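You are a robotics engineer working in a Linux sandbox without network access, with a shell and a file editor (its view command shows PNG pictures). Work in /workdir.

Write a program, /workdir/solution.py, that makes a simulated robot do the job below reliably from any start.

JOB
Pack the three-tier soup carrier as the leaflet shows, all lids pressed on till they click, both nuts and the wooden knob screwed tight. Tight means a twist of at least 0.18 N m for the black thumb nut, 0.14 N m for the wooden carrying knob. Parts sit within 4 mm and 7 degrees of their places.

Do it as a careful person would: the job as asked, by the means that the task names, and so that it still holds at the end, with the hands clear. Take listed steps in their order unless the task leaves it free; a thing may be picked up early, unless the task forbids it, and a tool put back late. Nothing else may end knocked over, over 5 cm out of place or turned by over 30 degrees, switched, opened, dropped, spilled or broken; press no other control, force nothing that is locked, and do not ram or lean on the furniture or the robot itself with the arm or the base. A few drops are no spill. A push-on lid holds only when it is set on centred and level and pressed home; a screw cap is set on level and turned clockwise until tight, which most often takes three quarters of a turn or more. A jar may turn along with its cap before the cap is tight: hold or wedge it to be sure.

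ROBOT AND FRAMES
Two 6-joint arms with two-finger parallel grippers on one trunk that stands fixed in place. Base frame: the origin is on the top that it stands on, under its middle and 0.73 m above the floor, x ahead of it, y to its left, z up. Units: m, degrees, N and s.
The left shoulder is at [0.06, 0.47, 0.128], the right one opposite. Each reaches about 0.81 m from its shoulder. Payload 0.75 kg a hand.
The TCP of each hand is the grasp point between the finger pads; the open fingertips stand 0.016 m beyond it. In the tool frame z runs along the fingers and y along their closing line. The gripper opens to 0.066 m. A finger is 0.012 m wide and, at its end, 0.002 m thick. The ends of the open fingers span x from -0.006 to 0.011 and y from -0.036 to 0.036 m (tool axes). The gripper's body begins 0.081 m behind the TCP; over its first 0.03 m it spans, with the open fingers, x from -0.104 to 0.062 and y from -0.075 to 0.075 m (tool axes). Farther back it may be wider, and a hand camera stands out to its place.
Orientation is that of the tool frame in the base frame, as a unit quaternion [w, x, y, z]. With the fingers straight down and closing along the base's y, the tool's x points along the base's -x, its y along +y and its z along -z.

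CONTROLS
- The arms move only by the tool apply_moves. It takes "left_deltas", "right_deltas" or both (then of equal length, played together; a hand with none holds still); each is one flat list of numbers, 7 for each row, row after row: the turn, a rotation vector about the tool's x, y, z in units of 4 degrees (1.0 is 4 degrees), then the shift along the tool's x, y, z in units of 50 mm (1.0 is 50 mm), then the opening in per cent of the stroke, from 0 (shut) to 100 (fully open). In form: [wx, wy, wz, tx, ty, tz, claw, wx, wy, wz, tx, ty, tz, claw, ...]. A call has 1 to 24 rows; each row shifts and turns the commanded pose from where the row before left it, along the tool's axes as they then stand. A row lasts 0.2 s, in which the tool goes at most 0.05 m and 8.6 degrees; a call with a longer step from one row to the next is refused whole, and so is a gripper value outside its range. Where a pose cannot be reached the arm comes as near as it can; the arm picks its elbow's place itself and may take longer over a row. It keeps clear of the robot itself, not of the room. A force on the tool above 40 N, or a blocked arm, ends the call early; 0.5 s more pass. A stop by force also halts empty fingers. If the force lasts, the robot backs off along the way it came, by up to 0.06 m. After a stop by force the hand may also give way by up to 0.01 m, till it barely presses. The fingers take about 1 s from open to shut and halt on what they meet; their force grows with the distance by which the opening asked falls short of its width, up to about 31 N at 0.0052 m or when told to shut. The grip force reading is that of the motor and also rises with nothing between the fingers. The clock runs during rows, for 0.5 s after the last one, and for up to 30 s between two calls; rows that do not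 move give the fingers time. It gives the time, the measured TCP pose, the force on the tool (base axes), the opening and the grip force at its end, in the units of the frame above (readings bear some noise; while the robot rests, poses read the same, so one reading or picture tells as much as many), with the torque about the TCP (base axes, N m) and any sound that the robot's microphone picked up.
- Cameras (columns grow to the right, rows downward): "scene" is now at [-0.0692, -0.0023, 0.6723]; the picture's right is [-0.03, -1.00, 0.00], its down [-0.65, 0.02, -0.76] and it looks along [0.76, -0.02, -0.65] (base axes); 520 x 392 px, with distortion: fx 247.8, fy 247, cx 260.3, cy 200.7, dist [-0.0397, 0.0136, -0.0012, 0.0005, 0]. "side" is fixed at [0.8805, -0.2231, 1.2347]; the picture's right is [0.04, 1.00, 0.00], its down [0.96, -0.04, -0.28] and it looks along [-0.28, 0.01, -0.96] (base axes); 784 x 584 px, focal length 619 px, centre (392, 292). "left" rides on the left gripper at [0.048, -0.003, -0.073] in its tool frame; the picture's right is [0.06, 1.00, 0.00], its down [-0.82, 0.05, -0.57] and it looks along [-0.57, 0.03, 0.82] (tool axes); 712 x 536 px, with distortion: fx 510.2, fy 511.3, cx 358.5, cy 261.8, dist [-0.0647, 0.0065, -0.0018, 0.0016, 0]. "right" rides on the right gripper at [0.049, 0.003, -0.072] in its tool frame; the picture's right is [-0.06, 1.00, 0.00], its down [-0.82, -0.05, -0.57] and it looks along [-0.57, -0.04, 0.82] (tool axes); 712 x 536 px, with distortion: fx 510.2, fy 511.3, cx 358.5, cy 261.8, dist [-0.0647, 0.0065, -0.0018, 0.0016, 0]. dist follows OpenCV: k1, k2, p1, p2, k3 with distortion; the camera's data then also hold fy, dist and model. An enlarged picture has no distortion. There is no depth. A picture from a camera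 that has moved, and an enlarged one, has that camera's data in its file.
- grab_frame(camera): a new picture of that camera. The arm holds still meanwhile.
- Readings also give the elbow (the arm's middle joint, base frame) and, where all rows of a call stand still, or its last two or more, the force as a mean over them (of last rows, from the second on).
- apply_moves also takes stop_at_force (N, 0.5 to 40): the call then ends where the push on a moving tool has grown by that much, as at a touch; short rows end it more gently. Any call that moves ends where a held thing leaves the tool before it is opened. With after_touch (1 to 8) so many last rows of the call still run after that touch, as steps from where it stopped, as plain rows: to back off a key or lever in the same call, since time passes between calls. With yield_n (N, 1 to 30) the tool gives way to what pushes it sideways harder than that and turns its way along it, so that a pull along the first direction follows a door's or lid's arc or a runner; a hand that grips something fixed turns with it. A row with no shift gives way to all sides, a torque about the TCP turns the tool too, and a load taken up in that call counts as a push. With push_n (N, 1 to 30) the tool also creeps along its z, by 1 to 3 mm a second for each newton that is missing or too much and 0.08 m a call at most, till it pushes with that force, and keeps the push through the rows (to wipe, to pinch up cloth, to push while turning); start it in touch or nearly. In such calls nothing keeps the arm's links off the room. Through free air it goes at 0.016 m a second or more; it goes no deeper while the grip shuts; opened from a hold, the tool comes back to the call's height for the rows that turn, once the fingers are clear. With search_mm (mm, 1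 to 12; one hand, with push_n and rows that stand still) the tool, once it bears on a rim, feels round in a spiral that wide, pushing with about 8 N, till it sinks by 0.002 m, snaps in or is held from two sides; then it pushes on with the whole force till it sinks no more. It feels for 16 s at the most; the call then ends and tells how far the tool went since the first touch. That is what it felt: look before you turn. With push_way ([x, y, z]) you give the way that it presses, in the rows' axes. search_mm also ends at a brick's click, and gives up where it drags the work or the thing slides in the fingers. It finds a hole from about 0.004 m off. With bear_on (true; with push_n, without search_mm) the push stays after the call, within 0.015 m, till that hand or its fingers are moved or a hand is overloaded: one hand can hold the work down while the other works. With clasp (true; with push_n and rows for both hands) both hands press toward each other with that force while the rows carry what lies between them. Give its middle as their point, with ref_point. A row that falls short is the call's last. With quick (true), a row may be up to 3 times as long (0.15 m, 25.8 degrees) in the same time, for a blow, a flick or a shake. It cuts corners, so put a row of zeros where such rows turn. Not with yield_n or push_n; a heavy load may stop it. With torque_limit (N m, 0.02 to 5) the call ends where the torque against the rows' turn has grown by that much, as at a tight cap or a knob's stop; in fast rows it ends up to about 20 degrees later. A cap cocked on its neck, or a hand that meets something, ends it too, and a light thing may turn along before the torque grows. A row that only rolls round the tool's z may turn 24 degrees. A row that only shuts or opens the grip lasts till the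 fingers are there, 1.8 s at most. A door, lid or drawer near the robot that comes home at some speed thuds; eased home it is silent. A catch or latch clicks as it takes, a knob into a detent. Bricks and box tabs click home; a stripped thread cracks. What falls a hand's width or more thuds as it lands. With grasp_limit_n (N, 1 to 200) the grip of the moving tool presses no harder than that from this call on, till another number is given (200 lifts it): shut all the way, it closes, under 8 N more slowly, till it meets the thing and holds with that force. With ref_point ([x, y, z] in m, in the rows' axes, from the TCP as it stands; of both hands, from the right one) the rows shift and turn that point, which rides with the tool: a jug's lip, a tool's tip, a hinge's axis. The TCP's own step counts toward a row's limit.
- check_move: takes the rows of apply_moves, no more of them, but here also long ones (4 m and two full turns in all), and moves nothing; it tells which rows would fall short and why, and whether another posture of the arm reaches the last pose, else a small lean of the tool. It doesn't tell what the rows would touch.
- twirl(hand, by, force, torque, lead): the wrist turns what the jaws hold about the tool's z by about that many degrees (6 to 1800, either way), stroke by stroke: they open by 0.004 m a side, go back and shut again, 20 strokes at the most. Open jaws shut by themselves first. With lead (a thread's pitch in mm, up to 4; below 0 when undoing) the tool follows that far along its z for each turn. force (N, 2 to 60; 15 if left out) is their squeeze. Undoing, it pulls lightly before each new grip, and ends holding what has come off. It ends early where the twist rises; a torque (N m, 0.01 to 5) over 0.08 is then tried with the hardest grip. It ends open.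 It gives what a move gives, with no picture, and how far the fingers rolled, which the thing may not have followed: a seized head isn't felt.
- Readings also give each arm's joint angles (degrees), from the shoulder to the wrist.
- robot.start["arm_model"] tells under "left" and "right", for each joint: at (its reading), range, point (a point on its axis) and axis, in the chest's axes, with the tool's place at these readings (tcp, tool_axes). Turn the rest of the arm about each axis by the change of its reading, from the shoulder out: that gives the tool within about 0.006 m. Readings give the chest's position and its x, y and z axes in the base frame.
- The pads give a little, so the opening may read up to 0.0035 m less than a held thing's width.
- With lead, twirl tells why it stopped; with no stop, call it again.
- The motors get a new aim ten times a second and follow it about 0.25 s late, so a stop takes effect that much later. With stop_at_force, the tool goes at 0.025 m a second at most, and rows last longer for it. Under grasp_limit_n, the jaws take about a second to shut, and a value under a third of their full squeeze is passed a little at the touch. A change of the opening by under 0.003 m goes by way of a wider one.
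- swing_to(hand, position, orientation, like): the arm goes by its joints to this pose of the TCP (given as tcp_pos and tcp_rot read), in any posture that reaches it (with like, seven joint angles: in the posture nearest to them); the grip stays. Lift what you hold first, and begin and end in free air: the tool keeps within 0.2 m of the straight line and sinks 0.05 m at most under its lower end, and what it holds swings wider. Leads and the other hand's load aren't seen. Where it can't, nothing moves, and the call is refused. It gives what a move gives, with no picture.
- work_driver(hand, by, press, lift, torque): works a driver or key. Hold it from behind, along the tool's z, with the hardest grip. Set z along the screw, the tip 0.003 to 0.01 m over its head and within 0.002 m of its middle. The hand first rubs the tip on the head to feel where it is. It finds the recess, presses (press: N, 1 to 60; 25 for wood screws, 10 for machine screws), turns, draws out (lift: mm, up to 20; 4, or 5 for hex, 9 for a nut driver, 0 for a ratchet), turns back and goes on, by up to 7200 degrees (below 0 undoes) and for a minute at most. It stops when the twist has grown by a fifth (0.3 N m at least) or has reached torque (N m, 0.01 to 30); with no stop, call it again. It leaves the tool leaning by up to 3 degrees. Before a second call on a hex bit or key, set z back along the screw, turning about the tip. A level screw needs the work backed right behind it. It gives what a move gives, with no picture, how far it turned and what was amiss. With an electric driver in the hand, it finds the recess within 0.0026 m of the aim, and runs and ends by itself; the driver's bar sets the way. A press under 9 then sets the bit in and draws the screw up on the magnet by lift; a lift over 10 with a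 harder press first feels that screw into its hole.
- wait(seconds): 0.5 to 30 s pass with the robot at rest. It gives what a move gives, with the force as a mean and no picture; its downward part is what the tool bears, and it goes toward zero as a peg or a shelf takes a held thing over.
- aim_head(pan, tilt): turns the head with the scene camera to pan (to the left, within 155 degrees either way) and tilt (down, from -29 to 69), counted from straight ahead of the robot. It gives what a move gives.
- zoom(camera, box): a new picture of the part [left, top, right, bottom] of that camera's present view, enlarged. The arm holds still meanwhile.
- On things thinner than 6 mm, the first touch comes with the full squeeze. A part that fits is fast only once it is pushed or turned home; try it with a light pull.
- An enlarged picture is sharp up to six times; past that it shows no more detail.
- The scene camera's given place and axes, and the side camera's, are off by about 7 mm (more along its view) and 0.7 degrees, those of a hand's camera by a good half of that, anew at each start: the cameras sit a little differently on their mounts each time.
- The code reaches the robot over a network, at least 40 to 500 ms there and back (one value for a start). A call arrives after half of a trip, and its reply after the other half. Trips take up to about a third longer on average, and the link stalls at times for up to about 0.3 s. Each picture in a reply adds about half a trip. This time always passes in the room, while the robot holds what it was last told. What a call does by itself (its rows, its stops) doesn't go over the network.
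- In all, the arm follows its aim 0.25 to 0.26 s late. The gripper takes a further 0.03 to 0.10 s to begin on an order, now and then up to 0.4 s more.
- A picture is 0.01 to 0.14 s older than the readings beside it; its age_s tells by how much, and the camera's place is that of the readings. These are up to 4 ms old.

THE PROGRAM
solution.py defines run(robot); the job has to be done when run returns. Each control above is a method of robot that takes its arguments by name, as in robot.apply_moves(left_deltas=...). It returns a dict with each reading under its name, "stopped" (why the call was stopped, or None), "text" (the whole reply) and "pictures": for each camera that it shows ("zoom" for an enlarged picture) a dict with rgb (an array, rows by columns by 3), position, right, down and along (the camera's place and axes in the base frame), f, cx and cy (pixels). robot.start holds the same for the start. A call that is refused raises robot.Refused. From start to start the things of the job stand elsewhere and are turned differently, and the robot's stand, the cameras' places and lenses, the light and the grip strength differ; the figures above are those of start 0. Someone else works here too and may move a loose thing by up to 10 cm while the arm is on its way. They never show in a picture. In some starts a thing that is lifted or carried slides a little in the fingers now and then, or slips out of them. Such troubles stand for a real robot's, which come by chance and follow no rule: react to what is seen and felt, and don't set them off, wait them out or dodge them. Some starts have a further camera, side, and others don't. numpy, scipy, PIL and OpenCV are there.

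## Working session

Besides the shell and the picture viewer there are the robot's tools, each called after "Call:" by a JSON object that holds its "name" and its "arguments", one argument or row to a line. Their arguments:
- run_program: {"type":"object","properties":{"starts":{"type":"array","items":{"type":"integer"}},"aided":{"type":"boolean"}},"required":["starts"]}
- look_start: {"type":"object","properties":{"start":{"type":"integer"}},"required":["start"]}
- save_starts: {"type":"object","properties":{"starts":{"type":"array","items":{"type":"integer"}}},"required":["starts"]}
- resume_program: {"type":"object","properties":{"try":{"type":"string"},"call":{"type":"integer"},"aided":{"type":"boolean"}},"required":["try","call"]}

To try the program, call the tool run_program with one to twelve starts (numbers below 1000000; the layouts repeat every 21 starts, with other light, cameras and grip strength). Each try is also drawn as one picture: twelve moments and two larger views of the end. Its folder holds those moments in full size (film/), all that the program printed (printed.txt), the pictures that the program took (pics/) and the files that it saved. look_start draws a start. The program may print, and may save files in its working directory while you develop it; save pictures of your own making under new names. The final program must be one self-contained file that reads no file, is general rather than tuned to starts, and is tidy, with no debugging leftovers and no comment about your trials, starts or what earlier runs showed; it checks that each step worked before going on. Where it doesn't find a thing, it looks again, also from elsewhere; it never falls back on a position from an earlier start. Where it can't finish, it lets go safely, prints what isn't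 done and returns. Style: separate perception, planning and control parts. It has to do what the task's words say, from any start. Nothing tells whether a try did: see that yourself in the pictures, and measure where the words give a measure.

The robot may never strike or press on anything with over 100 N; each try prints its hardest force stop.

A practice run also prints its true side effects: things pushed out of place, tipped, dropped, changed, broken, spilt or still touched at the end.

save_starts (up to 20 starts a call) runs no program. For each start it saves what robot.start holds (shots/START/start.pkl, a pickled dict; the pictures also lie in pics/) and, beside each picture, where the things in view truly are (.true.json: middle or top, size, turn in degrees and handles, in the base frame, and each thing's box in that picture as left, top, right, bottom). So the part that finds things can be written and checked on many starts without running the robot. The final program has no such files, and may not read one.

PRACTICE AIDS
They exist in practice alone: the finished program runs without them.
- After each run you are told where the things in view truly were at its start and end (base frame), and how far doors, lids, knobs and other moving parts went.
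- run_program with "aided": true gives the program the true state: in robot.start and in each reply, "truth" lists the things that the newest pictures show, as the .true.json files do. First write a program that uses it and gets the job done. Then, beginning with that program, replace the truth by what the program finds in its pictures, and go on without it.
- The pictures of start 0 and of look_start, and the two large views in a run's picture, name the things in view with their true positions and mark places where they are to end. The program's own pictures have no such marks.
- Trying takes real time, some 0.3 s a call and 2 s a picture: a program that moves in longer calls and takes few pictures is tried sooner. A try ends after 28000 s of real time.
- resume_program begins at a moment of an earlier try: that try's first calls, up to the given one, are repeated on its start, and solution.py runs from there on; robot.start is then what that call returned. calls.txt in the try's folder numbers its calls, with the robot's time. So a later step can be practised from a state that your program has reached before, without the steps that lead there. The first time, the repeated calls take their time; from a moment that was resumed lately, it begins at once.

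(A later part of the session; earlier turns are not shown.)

```bash
cd /workdir && cat src/h_grips.py
```

```text
from g_paths import *

# =============================================================================
# Planning: grips, and how to bring a thing to its place
# =============================================================================

PAD = np.array([2, 0, 8]) * MM
SPREAD_TO_TAKE, SPREAD_TO_LEAVE = 12 * MM, 5 * MM
FREE = 12 * MM
MOVE_COST, DROP_COST = 2.0, 0.2 / MM
PITCHES = (-20, -10, 0, 10, 20, 30, 38, 45, 50, 54, 57, 60)

# tool: the tool's pose in the thing's frame. width: what is between the pads.
# slouch: the tilt with which the thing is let fall flat, where the hand would else meet the table.
Grip = collections.namedtuple("Grip", "tool width cost slouch")
# One end of a move: the tool's pose there, and the height from which it comes straight down.
End = collections.namedtuple("End", "cost tool rise")
NO_END = End(np.inf, None, 0.0)


def grips_at(spot, yaws, width, pitches=PITCHES, cost=0.0):
    """Grips, leaning by the pitches toward the yaws, whose fingertips come down to a spot (millimetres, degrees)."""
    grips = []
    for yaw, pitch in itertools.product(yaws, pitches):
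        axes = rot_z(yaw * DEG) @ rot_y(np.pi - pitch * DEG)
        tips = (FINGER_CORNERS[:4] - PAD) @ axes[2]
        tool = make_pose(np.multiply(spot, MM) - axes @ PAD - UP * tips.min(), axes)
        grips.append(Grip(tool, width * MM, cost + ((pitch - 10) / 60) ** 2, (pitch - 50) * DEG * (60 < pitch < 90)))
    return grips


WALL_GRIPS = [grip for bearing in range(45, 136, 15) for grip in grips_at(
    rot_z(bearing * DEG) @ [58.7, 0, 33.5], (bearing - 90, bearing + 90), 2.5, (0, 15, 30, 40, 50), ((bearing - 90) / 70) ** 2)]
GRIPS = {
    BLUE_TIN: WALL_GRIPS, GREEN_TIN: WALL_GRIPS, RED_TIN: WALL_GRIPS,
    ROLL: grips_at((0, 0, 7), [0], 38.8, (-15, 15, *PITCHES, 70, 80)),
    POT: grips_at((0, 0, 13), [0], 42, (*PITCHES, 65, 72)),
    POT_LID: grips_at((0, 0, 3), [0], 48.8, (*PITCHES, 67, 74, 81)),
    PHIAL: grips_at((0, 0, 26), [0], 19.2) + grips_at((0, 0, 13), [0], 18, (38, 45, 52, 58, 90, 110, 125, 135), 0.1),
    STEEL_LID: grips_at((0, 0, 10), [0], 27.6),
    NUT: grips_at((0, 0, 3), [0], 28.2, (*PITCHES, 67, 74, 81, 88)),
    KNOB: grips_at((0, 0, 13), [0], 37.6, (*PITCHES, 65)),
    YOKE: [grip for x in (0, 22, -22) for grip in grips_at((x, 0, -2 if x else 0), (0, 180), 24)],
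    SPOON: grips_at((0, 0, 130), (0, 180), 4.4) + grips_at((0, 0, 88), (0, 180), 3, (60, 70))
    + grips_at((0, 0, 117), (90, 270), 32, cost=1.0)}


def likenesses(kind, pose, slouch=0.0):
    """The poses in which a thing looks as it does in this one, each tipped by slouch."""
    if kind.period:
        turns = np.arange(0, 2 * np.pi - 0.01, kind.period)
    else:
        turns = np.arange(0, 360, 15) * DEG + np.arctan2(pose[2, 1], pose[2, 0]) * (tilt_of(pose) > 10 * DEG)
    lift = UP * kind.foot * np.sin(slouch)
    return [pose @ make_pose(lift, rot_z(turn) @ rot_y(slouch)) for turn in turns]


def nearest_likeness(kind, pose, near):
    turn = yaw_of(inverse(pose) @ near)
    return pose @ make_pose(axes=rot_z(turn - wrap(turn, kind.period) if kind.period else turn))


def awkwardness(q):
    """The cost of a posture: high near the joints' limits, and with the wrist wound up."""
    if q is None:
        return np.inf
    slack = np.minimum(q - JOINT_LOW, JOINT_HIGH - q)
    return 2.5 * np.exp(-slack / (8 * DEG)).sum() + 0.15 * q[3] ** 2 + 0.04 * q[5] ** 2


def tightness(fingers, ground, palm):
    """The cost of the hand's clearances."""
    if fingers < 0.2 * MM or ground < 0.7 * MM or palm < 2 * MM:
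        return np.inf
    return 3 * (np.exp(-fingers / (2.5 * MM)) + np.exp(-ground / MM) + np.exp(-palm / (5 * MM)))


def free_rise(room, kind, pose):
    """How far a thing has to be lifted to be clear of all others."""
    skin = apply(pose, kind.skin[::2])
    rises = np.arange(0.02, 0.2, 0.006)
    return next((rise for rise in rises if room.tree.query(skin + rise * UP, distance_upper_bound=FREE)[0].min() > 0.8 * FREE), rises[-1])


def come_down(room, tool, opening, least_rise, worst):
    """The end at a tool pose, unless it costs more than worst."""
    cost, step = 0.0, least_rise / np.ceil(least_rise / 0.02)
    for rise in np.arange(0, least_rise + 0.12, step):
        raised = shifted(tool, rise * UP)
        q = room.arm.joints(raised)
        if q is None:
            return End(cost + 0.5, tool, rise - step) if rise > least_rise + MM else NO_END
        fingers, ground, palm = room.around_hand(raised, opening)
        palm = min(palm, room.around_links(q))
        cost = max(cost, awkwardness(q) + tightness(fingers, ground, palm))
        if cost >= worst:
            return NO_END
        if rise > least_rise - MM and min(fingers, ground, palm) > FREE:
            break
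    return End(cost, tool, rise)


def best_end(room, poses, grip, spread, least_rise):
    """The best way for the room's arm to have a thing at one of the poses, with that grip."""
    best = NO_END
    options = [(awkwardness(room.arm.joints(pose @ grip.tool)), pose @ grip.tool) for pose in poses]
    for least, tool in sorted(options, key=rank):
        if least < best.cost:
            best = min(best, come_down(room, tool, grip.width + spread, least_rise, best.cost), key=rank)
    return best


class Stop:
    """A pose at which a thing is taken or left, with the best end there for each arm and grip."""

    def __init__(self, rooms, kind, pose, spread=SPREAD_TO_TAKE, rest=False):
        self.pose = pose
        poses, rise = likenesses(kind, pose), free_rise(rooms[0], kind, pose)
        self.ends = [best_end(room, likenesses(kind, pose, grip.slouch) if rest and grip.slouch else poses, grip, spread, rise)
                     for room in rooms for grip in GRIPS[kind]]
        self.costs = np.array([end.cost for end in self.ends]) + [grip.cost / 2 for _ in rooms for grip in GRIPS[kind]]

    def to(self, other):
        """The cost of one move from here to another stop."""
        return np.min(self.costs + other.costs) + MOVE_COST

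    def by_a_rest_to(self, other):
        """About what it costs at the least to get to another stop with a change of grip on the way."""
        return self.costs.min() + other.costs.min() + 2.5 * MOVE_COST


def rooms_without(world, thing, further=()):
    return [Room(world, arm, thing, False, further) for arm in world.arms.values()]


def first_stop(world, thing):
    return Stop(rooms_without(world, thing), thing.kind, thing.pose)


def last_stop(rooms, seat):
    """The stop at which a part is let go at its seat, no higher above it than need be."""
    best = (np.inf, None)
    for drop in seat.drops:
        if best[0] > 2 + DROP_COST * drop:
            stop = Stop(rooms, seat.kind, shifted(seat.pose, drop * UP), SPREAD_TO_LEAVE)
            best = min((stop.costs.min() + DROP_COST * drop, stop), best, key=rank)
    return best[1]


def resting_places(world, thing, room):
    """A few level poses with free space around them: near one arm, near the other, and between them."""
    kind = thing.kind
    if kind is SPOON:
        return [holder.pose for holder in world.of(HOLDER)]
    spots = grid([0.2, -0.5], [0.64, 0.5], 0.015)
    space = cKDTree(room.points[room.points[:, 2] < 0.2, :2]).query(spots)[0] - kind.radius
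    gaps = world.off_board(spots)
    level = (gaps < -max(kind.foot, 0.4 * kind.radius) - 0.004) | (gaps > kind.radius + 0.008)
    spots, space, gaps = (values[level & (space > 0.01)] for values in (spots, space, gaps))
    spans = np.array([norm(spots - arm.chain.shoulder[:2]) for arm in world.arms.values()]).T
    costs = 4 * np.exp(-space / 0.02) + 2 * norm(spots - thing.middle[:2]) + 30 * np.maximum(0.36 - spans.min(1), 0)
    reaches = [pair[::way] for pair in ((0.52, 2), (0.57, 0.72), (0.62, 0.72), (0.59, 0.62), (0.66, 0.7)) for way in (1, -1)]
    chosen = {np.argmin(costs + 60 * np.maximum(spans - reach, 0).sum(1)) for reach in reaches if len(spots)}
    stances = [rot_z(turn) for turn in np.arange(0, kind.period or 1, 60 * DEG)]
    if kind is PHIAL and tilt_of(thing.pose) > 45 * DEG:
        stances += [rot_z(turn * DEG) @ rot_x(np.pi / 2) for turn in (-35, 35)]
    return [make_pose([*spots[i], BOARD_TOP * (gaps[i] < 0) - (kind.surface @ axes[2]).min()], axes) for i in chosen for axes in stances]


# One move of a thing, with the cost of all that bring it to its goal, and whether it is the last of them.
Move = collections.namedtuple("Move", "cost thing arm grip take goal last")


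def plan_move(world, thing, finish, reserved=()):
    """The first of the moves that bring a thing to its last stop; with reserved points, one to a rest clear of them."""
    start = first_stop(world, thing)
    rooms = rooms_without(world, thing, reserved)
    left = {} if reserved else {finish: 0.0}
    if reserved or thing.kind is not SPOON and start.to(finish) > start.by_a_rest_to(finish):
        rests = [Stop(rooms, thing.kind, pose, rest=True) for pose in resting_places(world, thing, rooms[0])]
        left.update({rest: min(rest.to(finish), 100 if reserved else np.inf, *(rest.to(other) + other.to(finish) for other in rests))
                     for rest in rests})
    cost, stop = min(((start.to(stop) + left[stop], stop) for stop in left), key=rank, default=(np.inf, None))
    if cost == np.inf:
        raise Unable(f"no hand can {'take' if start.costs.min() == np.inf else 'place'} the {thing.name}")
    way = np.argmin(start.costs + stop.costs)
    room, grip = list(itertools.product(rooms, GRIPS[thing.kind]))[way]
    return Move(cost, thing, room.arm, grip, start.ends[way], stop.pose, stop is finish)


def plan_end(world, arm, thing, poses, grip, spread):
    """The best end at one of the poses, as things stand now."""
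    room = Room(world, arm, thing)
    end = best_end(room, poses, grip, spread, free_rise(room, thing.kind, poses[0]))
    if end is NO_END:
        raise Unable(f"there is no room or reach for the hand at the {thing.name}")
    return end


def plan_rest(world, arm, thing, grip):
    """The best end at which a held thing can be put down."""
    room = Room(world, arm, thing)
    ends = [best_end(room, likenesses(thing.kind, pose, grip.slouch), grip, SPREAD_TO_LEAVE, free_rise(room, thing.kind, pose))
            for pose in resting_places(world, thing, room)]
    if (end := min([NO_END, *ends], key=rank)) is NO_END:
        raise Unable(f"there is nowhere to put the {thing.name}")
    return end


def viewpoints(world, arm, middle, radius, tool):
    """Yields clear tool poses, turned about as the given one, from which the hand's camera shows a ball."""
    room = Room(world, arm)
    sight = rot_y(-23 * DEG) @ UP
    pitch = np.arcsin(-tool[2, 0])
    for stretch, most in itertools.product((1, 1.3, 1.7, 2.2), np.array([15, 30, 45]) * DEG):
        axes = tool[:3, :3] @ rot_y(max(pitch - most, 0))
        pose = make_pose(middle - axes @ (CAMERA_IN_TOOL + sight * stretch * (0.12 + radius)), axes)
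        q = arm.joints(pose)
        if awkwardness(q) < 2.5 and room.clearance(q, FULL_OPENING, None) > TRAVEL_MARGIN:
            yield pose


# -----------------------------------------------------------------------------
# The places in the carrier
# -----------------------------------------------------------------------------

class Place:
    """A pose that is fixed to a thing, with the play that a part has there (millimetres)."""

    def __init__(self, base, position, play):
        self.base, self.relative, self.play = base, make_pose(np.multiply(position, MM)), play * MM

    @property
    def pose(self):
        return self.base.pose @ self.relative


class Seat(Place):
    """Where a part belongs. On its way down, it meets an edge at each gate, the last of them depth above the seat."""

    def __init__(self, kind, base, position, depth, play, gates=(), drops=(0,)):
        super().__init__(base, position, play)
        self.kind, self.drops, self.part = kind, np.multiply(drops, MM), None
        self.gates = [*gates, Place(base, np.add(position, UP * depth), play)]

    @property
    def filled(self):
        if not self.part or not self.part.found or self.part.parent is not self.base:
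            return False
        miss = difference(self.part.pose, nearest_likeness(self.kind, self.pose, self.part.pose))
        return norm(miss[:2]) < 2.8 * MM and abs(miss[2]) < 2 * MM and norm(miss[3:]) < min(6 * DEG, 2.5 * MM / self.kind.radius)


def leaflet_seats(frame):
    """Yields the seats in the leaflet's order; each must have its part before the next is drawn."""
    rods = [Place(frame, (0, 0, 150), 4.5), Place(frame, (0, 0, 133), 2.2)]
    yield (blue := Seat(BLUE_TIN, frame, (0, 0, 8), 0, 2.2, rods))
    for x, y in itertools.product((24, -24), repeat=2):
        yield Seat(ROLL, blue.part, (x, y, 4), 20, 2.5, drops=(11, 16, 22, 30))
    yield (green := Seat(GREEN_TIN, blue.part, (0, 0, 46), 4.2, 1.2, rods))
    pots = [Seat(POT, green.part, (x, 0, 4), 6.1, 1.5) for x in (28, -28)]
    yield from pots
    for pot in pots:
        yield Seat(POT_LID, pot.part, (0, 0, 17), 12, 1.2)
    for y in (39, -39):
        yield Seat(PHIAL, green.part, (0, y, 4), 12, 1.8)
    yield (red := Seat(RED_TIN, green.part, (0, 0, 46), 4.2, 1.2, rods))
    yield Seat(STEEL_LID, red.part, (0, 0, 45), 5.2, 1.4)
    yield (yoke := Seat(YOKE, frame, (0, 0, 170), 17, 1.3))
    for x in (ROD_X, -ROD_X):
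        yield Seat(NUT, frame, (x, 0, 174.2), 13, 1.2)
    yield Seat(SPOON, frame, (0, SOCKET_Y, 8), 34, 1.3, drops=(4, 12, 20))
    yield Seat(KNOB, yoke.part, (0, 0, 4.2), 13, 1.2)


# -----------------------------------------------------------------------------
# Where the frame is to stand while it is packed
# -----------------------------------------------------------------------------

ROD_RISE = 0.045
SMALL_KINDS = (POT_LID, POT, ROLL, KNOB, PHIAL, NUT)
ROD_GRIPS = [grips_at((x, 0, 143), np.arange(-75, 76, 15) + 180 * (x > 0), 10.4, (35, 45, 55)) for x in (ROD_X, -ROD_X)]


def stations(world):
    """Poses for the frame between the boards, as near an arm as the larger things allow, the most promising first."""
    larger = np.vstack([apply(thing.pose, thing.kind.skin) for thing in world.known()
                        if thing.kind not in (FRAME, BOARD, *SMALL_KINDS)])
    spots = grid([0.3, -0.2], [0.62, 0.2], 0.003)
    spots = spots[np.minimum(cKDTree(larger[:, :2]).query(spots)[0] - 0.004, world.off_board(spots)) > FRAME.radius + 0.005]
    options = []
    for arm, turn in itertools.product(world.arms.values() if len(spots) else (), np.array([0, 30, -30, 55, -55]) * DEG):
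        spot = spots[norm(spots - arm.chain.shoulder[:2]).argmin()]
        way, yaw = spot - arm.chain.shoulder[:2], yaw_of(world.of(FRAME)[0].pose) + turn
        askew = abs(np.cos(yaw - np.arctan2(way[1], way[0])))
        options.append((norm(way) - 0.03 * way[1] + 0.02 * abs(turn) + 0.03 * askew, make_pose([*spot, 0], rot_z(yaw))))
    return [pose for _, pose in sorted(options, key=rank)]


def loose(world, kind):
    """The things of a kind that are not in the carrier, the nearest to an arm first."""
    things = [thing for thing in world.of(kind) if thing.found and not thing.seated]
    return sorted(things, key=lambda thing: min(norm(thing.middle - arm.chain.shoulder) for arm in world.arms.values()))


class Rehearsal:
    """Packs the carrier in thought, with the frame at a station.

    early: the things that are easier to take before the frame is moved. late: those best taken right after that.
    reserved: points of the packed carrier and of the frame's way.
    """

    def __init__(self, world, station):
        self.station, self.troubles, self.finishes, self.early, self.late = station, [], {}, [], []
        disc = np.vstack([ring(radius, 8, 60) for radius in np.linspace(20, FRAME.radius / MM, 4)])
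        self.way = np.vstack([middle + disc for middle in np.linspace(world.of(FRAME)[0].pose[:3, 3], station[:3, 3], 8)])
        moved = copy.deepcopy(world)
        moved.of(FRAME)[0].relative = station
        packed = copy.deepcopy(moved)
        for seat in leaflet_seats(packed.of(FRAME)[0]):
            seat.part = part = [*loose(packed, seat.kind), *(thing for thing in packed.of(seat.kind) if not thing.found)][0]
            self.finishes[seat.kind] = finish = last_stop(rooms_without(packed, part), seat)
            self.troubles.append(finish.costs.min() + DROP_COST * (finish.pose[2, 3] - seat.pose[2, 3] - seat.drops[0]))
            if part.found:
                start = first_stop(packed, part)
                self.troubles.append(start.to(finish) - MOVE_COST if seat.kind is SPOON else start.costs.min())
                number = packed.things.index(part)
                for moment, things in ((moved, self.late), (world, self.early)):
                    if seat.kind in SMALL_KINDS and self.troubles[-1] > 2.5:
                        cost = first_stop(moment, moment.things[number]).costs.min() + 0.7
                        things += [world.things[number]] * bool(cost < self.troubles[-1])
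                        self.troubles[-1] = min(cost, self.troubles[-1])
            part.relative, part.parent, part.seated = seat.pose, None, True
        self.reserved = [self.way, *(apply(thing.pose, thing.kind.skin) for thing in packed.of(FRAME, GREEN_TIN, RED_TIN))]
        self.cost = norm(np.minimum(self.troubles, 50))

    def in_the_way(self, thing):
        return cKDTree(self.way[:, :2]).query(apply(thing.pose, thing.kind.surface)[:, :2])[0].min() < 0.007


def plan_station(world):
    """The rehearsal at the first station from which packing is easy, or else at the best."""
    rehearsals = []
    for station in stations(world):
        rehearsals.append(Rehearsal(world, station))
        best = min(rehearsals, key=lambda rehearsal: rehearsal.cost)
        if max(best.troubles) < 3 + 0.7 * len(rehearsals):
            break
    if not rehearsals:
        raise Unable("there is no room for the frame")
    return best


def plan_carry(world, frame, station):
    """For each arm, a grip on a rod that serves from where the frame is to the station."""
    def best(room, grips):
        return min(((sum(best_end(room, [pose], grip, 0.02, ROD_RISE).cost for pose in (frame.pose, station)) + grip.cost, grip)
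                    for grip in grips), key=rank)

    rooms = rooms_without(world, frame)
    pairs = [[best(*choice) for choice in zip(rooms, ROD_GRIPS[::way])] for way in (1, -1)]
    cost, pair = min(((sum(map(rank, pair)), pair) for pair in pairs), key=rank)
    if cost == np.inf:
        raise Unable("the hands cannot take the frame")
    return {room.arm: grip for room, (_, grip) in zip(rooms, pair)}


def carrying_legs(grips, start, station):
    """The legs along which hands with these grips lift the frame, carry it and set it down."""
    stops = [start, shifted(start, 0.014 * UP), shifted(station, 0.014 * UP), shifted(station, -MM * UP)]
    legs = [{hand: follow(hand.arm, [changed(a, difference(b, a) * share) @ grip.tool for share in np.linspace(0, 1, 12)])
             for hand, grip in grips.items()} for a, b in zip(stops, stops[1:])]
    if any(path is None for paths in legs for path in paths.values()):
        raise Unable("the frame's way is out of reach")
    return legs
```

```bash
cd /workdir && cat src/i_control.py src/j_looking.py
```

```text
from h_grips import *

# =============================================================================
# Control: the calls to the robot, and the soft joints
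# =============================================================================

JOINT_SIGNS = {"left": np.array([-1, 1, 1, -1, 1, -1]), "right": np.ones(6)}
GIVE = np.array([0.2, 0.125, 0.12, 0.7, 0.9, 1.5]) * DEG
FRICTION = np.array([0.12, 0.15, 0.1, 0.22, 0.2, 0.2]) * DEG
LOADED_FRICTION = np.array([0, 0.085, 0.085, 0, 0, 0]) * DEG
JOINT_LEVERS = np.array([0.55, 0.55, 0.35, 0.2, 0.2, 0.08])
ROW_SHIFT, ROW_TURN, MOST_ROWS = 0.033, 6 * DEG, 24


def read_joints(reading, side, chain):
    """The joint angles that best agree with the rounded readings of joints, tool and elbow."""
    q = np.delete(reading[f"{side}_joint angles"], 2) * DEG * JOINT_SIGNS[side]
    read = make_pose(reading[f"{side}_tcp_pos"], Rotation.from_quat(np.roll(reading[f"{side}_tcp_rot"], -1)).as_matrix())
    tool, points, axes = chain.links(q)
    elbow = np.c_[np.cross(axes[:2], points[2] - points[0]).T, np.zeros((3, 4))]
    weights = np.repeat([10, 0.7, 10], 3)
    slopes = np.vstack([chain.jacobian(q), elbow]) * weights[:, None]
    misses = np.r_[difference(read, tool), reading[f"{side}_elbow"] - points[2]] * weights
    return q + np.linalg.solve(slopes.T @ slopes + np.eye(6), slopes.T @ misses)


class Hand:
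    """One arm with its gripper: what it was last told, and what it holds."""

    def __init__(self, side, arm):
        self.side, self.arm, self.held, self.grip = side, arm, None, None
        self.aim, self.aim_known, self.opening = arm.q, False, FULL_OPENING

    @property
    def load(self):
        return self.held and (self.held.kind, self.held.relative)

    def lead(self, q, ways=0, push=(0, 0, 0)):
        """The aim that brings the joints, moving these ways, to q, with the tool pushing with that force."""
        torques = self.arm.chain.weight_torques(q, self.arm.load) - push @ self.arm.chain.jacobian(q)[:3]
        return q + ways * (FRICTION + LOADED_FRICTION * np.abs(torques)) - GIVE * torques

    def leads(self, postures):
        """The aims that take the joints through the postures and leave them at ease in the last."""
        steps = np.diff([self.arm.q, *postures], axis=0)
        ways = np.sign(steps) * (np.abs(steps) * JOINT_LEVERS > 0.03 * np.max(np.abs(steps) * JOINT_LEVERS, 1)[:, None])
        aims = [self.lead(q, way) for q, way in zip(postures, ways)]
        return [*aims, aims[-1], self.lead(postures[-1])]

    def rows(self, aims):
        tools = [self.arm.chain.tool(aim) for aim in (self.aim, *aims)]
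        steps = [inverse(before) @ after for before, after in zip(tools, tools[1:])]
        claw = min(100 * self.opening / FULL_OPENING, 100)
        return np.ravel([[*rotation_vector(step[:3, :3]) / (4 * DEG), *step[:3, 3] / 0.05, claw] for step in steps]).round(7).tolist()

    def efforts(self, path):
        """How many rows each step of a joint path takes at full speed."""
        tools = [self.arm.chain.tool(q) for q in path]
        changes = np.array([difference(*pair) for pair in zip(tools[1:], tools)])
        turns = np.maximum(norm(changes[:, 3:]), np.abs(np.diff(path, axis=0)).max(1) / 1.5)
        return np.maximum(norm(changes[:, :3]) / ROW_SHIFT, turns / ROW_TURN) + 1e-6


def paced(paths, speed):
    """Yields pieces of the hands' joint paths, row by row, that each start and end gently and fit in one call."""
    marks = np.r_[0, np.cumsum(np.max([hand.efforts(path) for hand, path in paths.items()], 0))] / speed
    pieces = int(np.ceil(marks[-1] / 18))
    for count in itertools.count(2):
        steps = np.minimum(np.minimum(np.arange(count), np.arange(count)[::-1]) * 0.28 + 0.16, 1)
        if steps.sum() >= marks[-1] / pieces:
            break
    for piece in range(pieces):
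        at = (piece + np.cumsum(steps) / steps.sum()) * marks[-1] / pieces
        yield {hand: list(np.transpose([np.interp(at, marks, joint) for joint in path.T])) for hand, path in paths.items()}


class Driver:
    """Makes the calls to the robot, and keeps the world's arms up to date with its readings."""

    def __init__(self, robot):
        self.robot, self.reading = robot, robot.start
        arms, cameras = {}, {"scene": Camera("scene", None)}
        for side in SIDES:
            chain = Chain(np.add(self.reading["chest position"], self.reading["arm_model"][side]["point"][1]))
            arms[side] = ArmModel(chain, read_joints(self.reading, side, chain))
            mount = inverse(arms[side].pose) @ read_camera_pose(robot.grab_frame(camera=side)["pictures"][side])
            cameras[side] = Camera(side, mount, arms[side])
        self.world = World(arms, cameras)
        self.hands = {arm: Hand(side, arm) for side, arm in arms.items()}

    def call(self, name, **arguments):
        try:
            reply = getattr(self.robot, name)(**arguments)
        except self.robot.Refused as refusal:
            raise Unable(f"the robot refused: {refusal}") from None
        if "clock" in reply:
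            self.reading = reply
            for side, arm in self.world.arms.items():
                self.world.filter.move(arm, read_joints(reply, side, arm.chain), reply[f"{side}_opening"])
        return reply

    def play(self, aims, **options):
        """Sends each hand's aims as rows; returns why the call was stopped, or None."""
        stopped = self.call("apply_moves", **{f"{hand.side}_deltas": hand.rows(aims[hand]) for hand in aims}, **options)["stopped"]
        for hand in aims:
            hand.aim, hand.aim_known = (hand.arm.q, False) if stopped else (aims[hand][-1], hand.aim_known)
        return stopped

    def play_through(self, aims, **options):
        if stopped := self.play(aims, **options):
            raise Unable(stopped)

    def fix_aim(self, hand):
        """Tells the arm to stay where it is, which makes its commanded pose known."""
        aim = hand.lead(hand.arm.q)
        tool = hand.arm.chain.tool(aim)
        reply = self.call("swing_to", hand=hand.side, position=tool[:3, 3].tolist(),
                          orientation=np.roll(Rotation.from_matrix(tool[:3, :3]).as_quat(), 1).tolist(),
                          like=list(self.reading[f"{hand.side}_joint angles"]))
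        hand.aim, hand.aim_known = (hand.arm.q, False) if reply["stopped"] else (aim, True)

    def follow(self, legs, speed=1.0):
        """Moves through legs, each of which holds a joint path for the same hands."""
        batches = []
        for piece in (piece for paths in legs for piece in paced(paths, speed)):
            if batches and all(len(batches[-1][hand]) + len(piece[hand]) + 2 <= MOST_ROWS for hand in piece):
                batches[-1] = {hand: batches[-1][hand] + piece[hand] for hand in piece}
            else:
                batches.append(piece)
        for batch in batches:
            self.play_through({hand: hand.leads(postures) for hand, postures in batch.items()})

    def slide(self, hand, tool, speed=0.5):
        """Takes the tool straight to a pose."""
        path = line(hand.arm, tool)
        if path is None:
            raise Unable("the way is out of reach")
        self.follow([{hand: path}], speed)

    def lift(self, hand, height):
        """Takes the tool straight up to a height, or as near to it as the arm reaches."""
        if not hand.aim_known:
            self.fix_aim(hand)
        for rise in np.arange(height - hand.arm.pose[2, 3], 2 * MM, -4 * MM):
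            if (path := line(hand.arm, shifted(hand.arm.pose, rise * UP))) is not None:
                return self.follow([{hand: path}], 0.4)

    def travel(self, hand, tool):
        """Takes the tool to a pose, clear of everything."""
        if not hand.aim_known:
            self.fix_aim(hand)
        q = hand.arm.joints(tool)
        if q is None:
            raise Unable("the place is out of reach")
        if np.abs(q - hand.arm.q).max() < DEG:
            return
        paths = route(Room(self.world, hand.arm), hand.arm.q, q, max(hand.opening, hand.arm.opening), hand.load)
        self.follow([{hand: path} for path in paths], 0.6 if hand.held and hand.held.kind.mass > 0.1 else 1.0)

    def settle(self, hand, tool, points, tolerance):
        """Nudges the joints until some points, given in the tool frame, are where that pose has them."""
        arm, goal = hand.arm, hand.arm.joints(tool)
        if goal is None:
            raise Unable("the place is out of reach")
        extra = np.zeros((3, 6))
        for attempt in range(9):
            misses = (apply(arm.pose, points) - apply(tool, points)) * [1, 1, 0.5]
            if norm(misses).max() < tolerance * (1 + 0.08 * attempt):
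                break
            ways = (np.sign(goal - arm.q) * (np.abs(goal - arm.q) * JOINT_LEVERS > 0.3 * tolerance)).astype(int)
            kick = hand.lead(goal, 0.95 * ways) + extra[ways, range(6)]
            self.play_through({hand: [kick, kick, *[hand.lead(goal)] * 2]})
            extra[ways, range(6)] += np.clip(0.5 * (goal - arm.q), -0.3 * DEG, 0.3 * DEG) * np.abs(ways)

    def sink(self, hand, depth):
        """Lowers the tool by the shoulder alone, which leaves the other joints stuck where they are."""
        goal = hand.arm.lowered(hand.arm.q, depth)
        aims = [hand.lead(hand.arm.q + share * (goal - hand.arm.q), SHOULDER) for share in (0.4, 0.75, 1, 1)]
        self.play_through({hand: [*aims, *[hand.lead(goal)] * 2]})

    def relax(self, hands):
        self.play_through({hand: [hand.lead(hand.arm.q)] * 2 for hand in hands})

    def push(self, hand, force):
        """Presses straight down with that force for a moment; tells whether something clicked."""
        q = hand.arm.q
        ways = -np.tanh(hand.arm.chain.jacobian(q)[2] / 0.05)
        self.play({hand: [hand.lead(q, ways, -UP * force * share) for share in (0.2, 0.4, 0.6, 0.8, 1, 1, 1)]})
        clicked = "click" in self.reading["text"]
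        self.relax([hand])
        return clicked

    def set_fingers(self, hands, opening, squeeze=200):
        for hand in hands:
            hand.opening = opening
        self.play_through({hand: [hand.aim] * 2 for hand in hands}, grasp_limit_n=squeeze)
from i_control import *

# =============================================================================
# Control: looking
# =============================================================================

HEAD_TILT = 48
# The middles and half widths of the parts of the table of which the head takes enlarged pictures.
TILES = (((0.57, 0.33), 0.25), ((0.57, 0), 0.23), ((0.57, -0.33), 0.25), ((0.31, 0.3), 0.26), ((0.31, -0.3), 0.26))
# Where the right hand goes for the survey and where it looks from there; the left one mirrors it.
LOOKOUTS = (((0.32, -0.42), (0.43, -0.46)), ((0.445, -0.436), (0.62, -0.42)), ((0.5, -0.35), (0.42, -0.15)),
            ((0.43, -0.28), (0.62, -0.18)), ((0.45, -0.2), (0.5, -0.4)), ((0.33, -0.17), (0.6, 0.0)),
            ((0.32, -0.21), (0.4, -0.05)), ((0.29, -0.34), (0.33, -0.28)))
LOOKOUT_HEIGHT = 0.26


def lookout(place, target):
    """The tool pose over a place from which the hand's camera looks at a spot of the table."""
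    way = np.subtract(target, place)
    pitch = np.arctan2(norm(way) + 0.048, LOOKOUT_HEIGHT + 0.073) - CAMERA_PITCH
    return make_pose([*place, LOOKOUT_HEIGHT], rot_z(np.arctan2(way[1], way[0])) @ rot_y(np.pi - pitch))


def own_lookout(hand, place, target):
    """The right hand's lookout, or its mirror image for the left."""
    return lookout(*np.multiply([place, target], [1, -np.sign(hand.arm.chain.shoulder[1])]))


def lookouts_on(hand, spot):
    """Yields lookouts on a spot of the table from the hand's side, the steepest first."""
    shoulder = hand.arm.chain.shoulder[:2]
    for back, turn in itertools.product((0.1, 0.18, 0.26), (0, 0.3, -0.3)):
        reach = np.clip(norm(spot - shoulder) - back, 0.25, 0.52)
        yield lookout(shoulder + rot_z(turn)[:2, :2] @ unit(spot - shoulder) * reach, spot)


class Looker:
    """Takes pictures, from wherever they are needed, and hands them to the world."""

    def __init__(self, driver):
        self.driver, self.world, self.busy, self.strays = driver, driver.world, set(), set()
        driver.call("aim_head", pan=0, tilt=HEAD_TILT)
        self.frames = {camera: self.picture(camera) for camera in self.world.cameras.values()}
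        self.head = self.world.cameras["scene"]
        self.head.relative = self.frames[self.head].pose

    def picture(self, camera, box=None):
        reply = self.driver.call("zoom", camera=camera.name, box=box) if box else self.driver.call("grab_frame", camera=camera.name)
        picture, arm = reply["pictures"]["zoom" if box else camera.name], camera.parent
        if arm and (q := arm.chain.joints(read_camera_pose(picture) @ inverse(camera.read_mount))) is not None:
            self.world.filter.move(arm, q, arm.opening)
        return View(picture, camera, {side: (arm.q, arm.opening) for side, arm in self.world.arms.items()})

    def preview(self, camera):
        """An old picture of the camera, set to where the camera is now."""
        view = self.frames[camera]
        view.postures = {}
        self.world.enter(view)
        return view

    def close_up(self, camera, middle, half_width):
        view = self.preview(camera)
        half = view.size / 2 * np.clip(half_width * view.f / view.depth(middle) / view.centre[0], 1 / 6, 1)
        centre = np.clip(view.project(middle), half, view.size - half)
        return self.picture(camera, np.r_[centre - half, centre + half].astype(int).tolist() if half[0] < 0.4 * view.size[0] else None)

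    def look(self, thing, hand, all_eyes=False):
        """Looks at a thing and those around it, with the hand's camera or all; tells whether it is as believed."""
        own = self.world.cameras[hand.side]
        confirmed, absent = set(), set()
        for camera in [own, *(other for other in self.frames if other is not own)]:
            wanted = all_eyes or thing not in confirmed
            if camera is own or wanted and self.world.shown_share(self.preview(camera), thing) > 0.1:
                view = self.picture(own) if camera is own else self.close_up(camera, thing.middle, 0.13)
                self.world.enter(view)
                near = [other for other in self.world.known() if other.kind not in (BOARD, LEAFLET) and (
                    other is thing or norm(other.middle - thing.middle) < 0.2 and self.world.shown_share(view, other) > 0.06)]
                fits = self.world.observe(view, near)
                confirmed |= {other for other in near if fits[other].good}
                absent |= {other for other in near if fits[other].absent and not other.parent}
        self.strays = (self.strays | absent) - confirmed
        return thing in confirmed

    def park(self, hand):
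        self.driver.travel(hand, own_lookout(hand, (0.35, -0.41), (0.43, -0.1)))
        self.busy.discard(hand)

    def use(self, hand):
        """Gets the other hand out of this one's way."""
        for other in self.busy - {hand}:
            self.park(other)
        self.busy.add(hand)

    def go_to_any(self, hand, poses):
        """Takes the tool to the first of the poses that it can get to; tells whether there was one."""
        for pose in poses:
            with contextlib.suppress(Unable):
                self.driver.travel(hand, pose)
                return True
        return False

    def tour(self):
        """Pictures of the whole table by the hands' cameras."""
        views = []
        for hand in (hand for hand in self.driver.hands.values() if not hand.held):
            self.use(hand)
            views += [self.picture(self.world.cameras[hand.side]) for pair in LOOKOUTS
                      if self.go_to_any(hand, [own_lookout(hand, *pair)])]
            self.park(hand)
        return views

    def tiles(self):
        return [self.close_up(self.head, np.array([*middle, 0.02]), half_width) for middle, half_width in TILES]

    def find_again(self, thing):
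        """Seeks a thing that is not where it was believed to be: near there at first, and then everywhere."""
        middle = thing.middle * [1, 1, 0]
        thing.relative, thing.parent, thing.seated = None, None, False
        self.strays.discard(thing)
        views, spots = [], middle[:2] + grid([-1.5] * 2, [1.5] * 2, 1) * SEARCH_CELL
        for hand in sorted(self.driver.hands.values(), key=lambda hand: norm(hand.arm.chain.shoulder - middle)):
            self.use(hand)
            if self.go_to_any(hand, lookouts_on(hand, middle[:2])):
                views += [self.picture(self.world.cameras[hand.side]), self.close_up(self.head, middle, 0.2)]
                if self.world.complete(views, spots):
                    return
        if not self.world.complete(views + self.tour() + self.tiles()):
            raise Unable(f"the {thing.name} is nowhere to be seen")

    def survey(self):
        """Looks over the whole table with all cameras, and finds the things on it."""
        for hand in self.driver.hands.values():
            self.driver.fix_aim(hand)
            self.driver.slide(hand, shifted(hand.arm.pose, UP * max(LOOKOUT_HEIGHT - hand.arm.pose[2, 3], 0.005)))
            self.park(hand)
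        overview, views = self.picture(self.head), self.tiles()
        spots = grid([0.3, -0.5, -MM], [0.7, 0.5, MM], 0.01)
        self.head.table_colour = table_colour([overview, *views], spots)
        self.world.sketch(overview, views)
        views += self.tour()
        for camera in (self.world.cameras[side] for side in SIDES):
            camera.table_colour = table_colour([view for view in views if view.camera is camera], spots)
        with self.world.looking_back():
            self.world.calibrate(views)
            self.world.review(views)
        self.world.complete(views)
```

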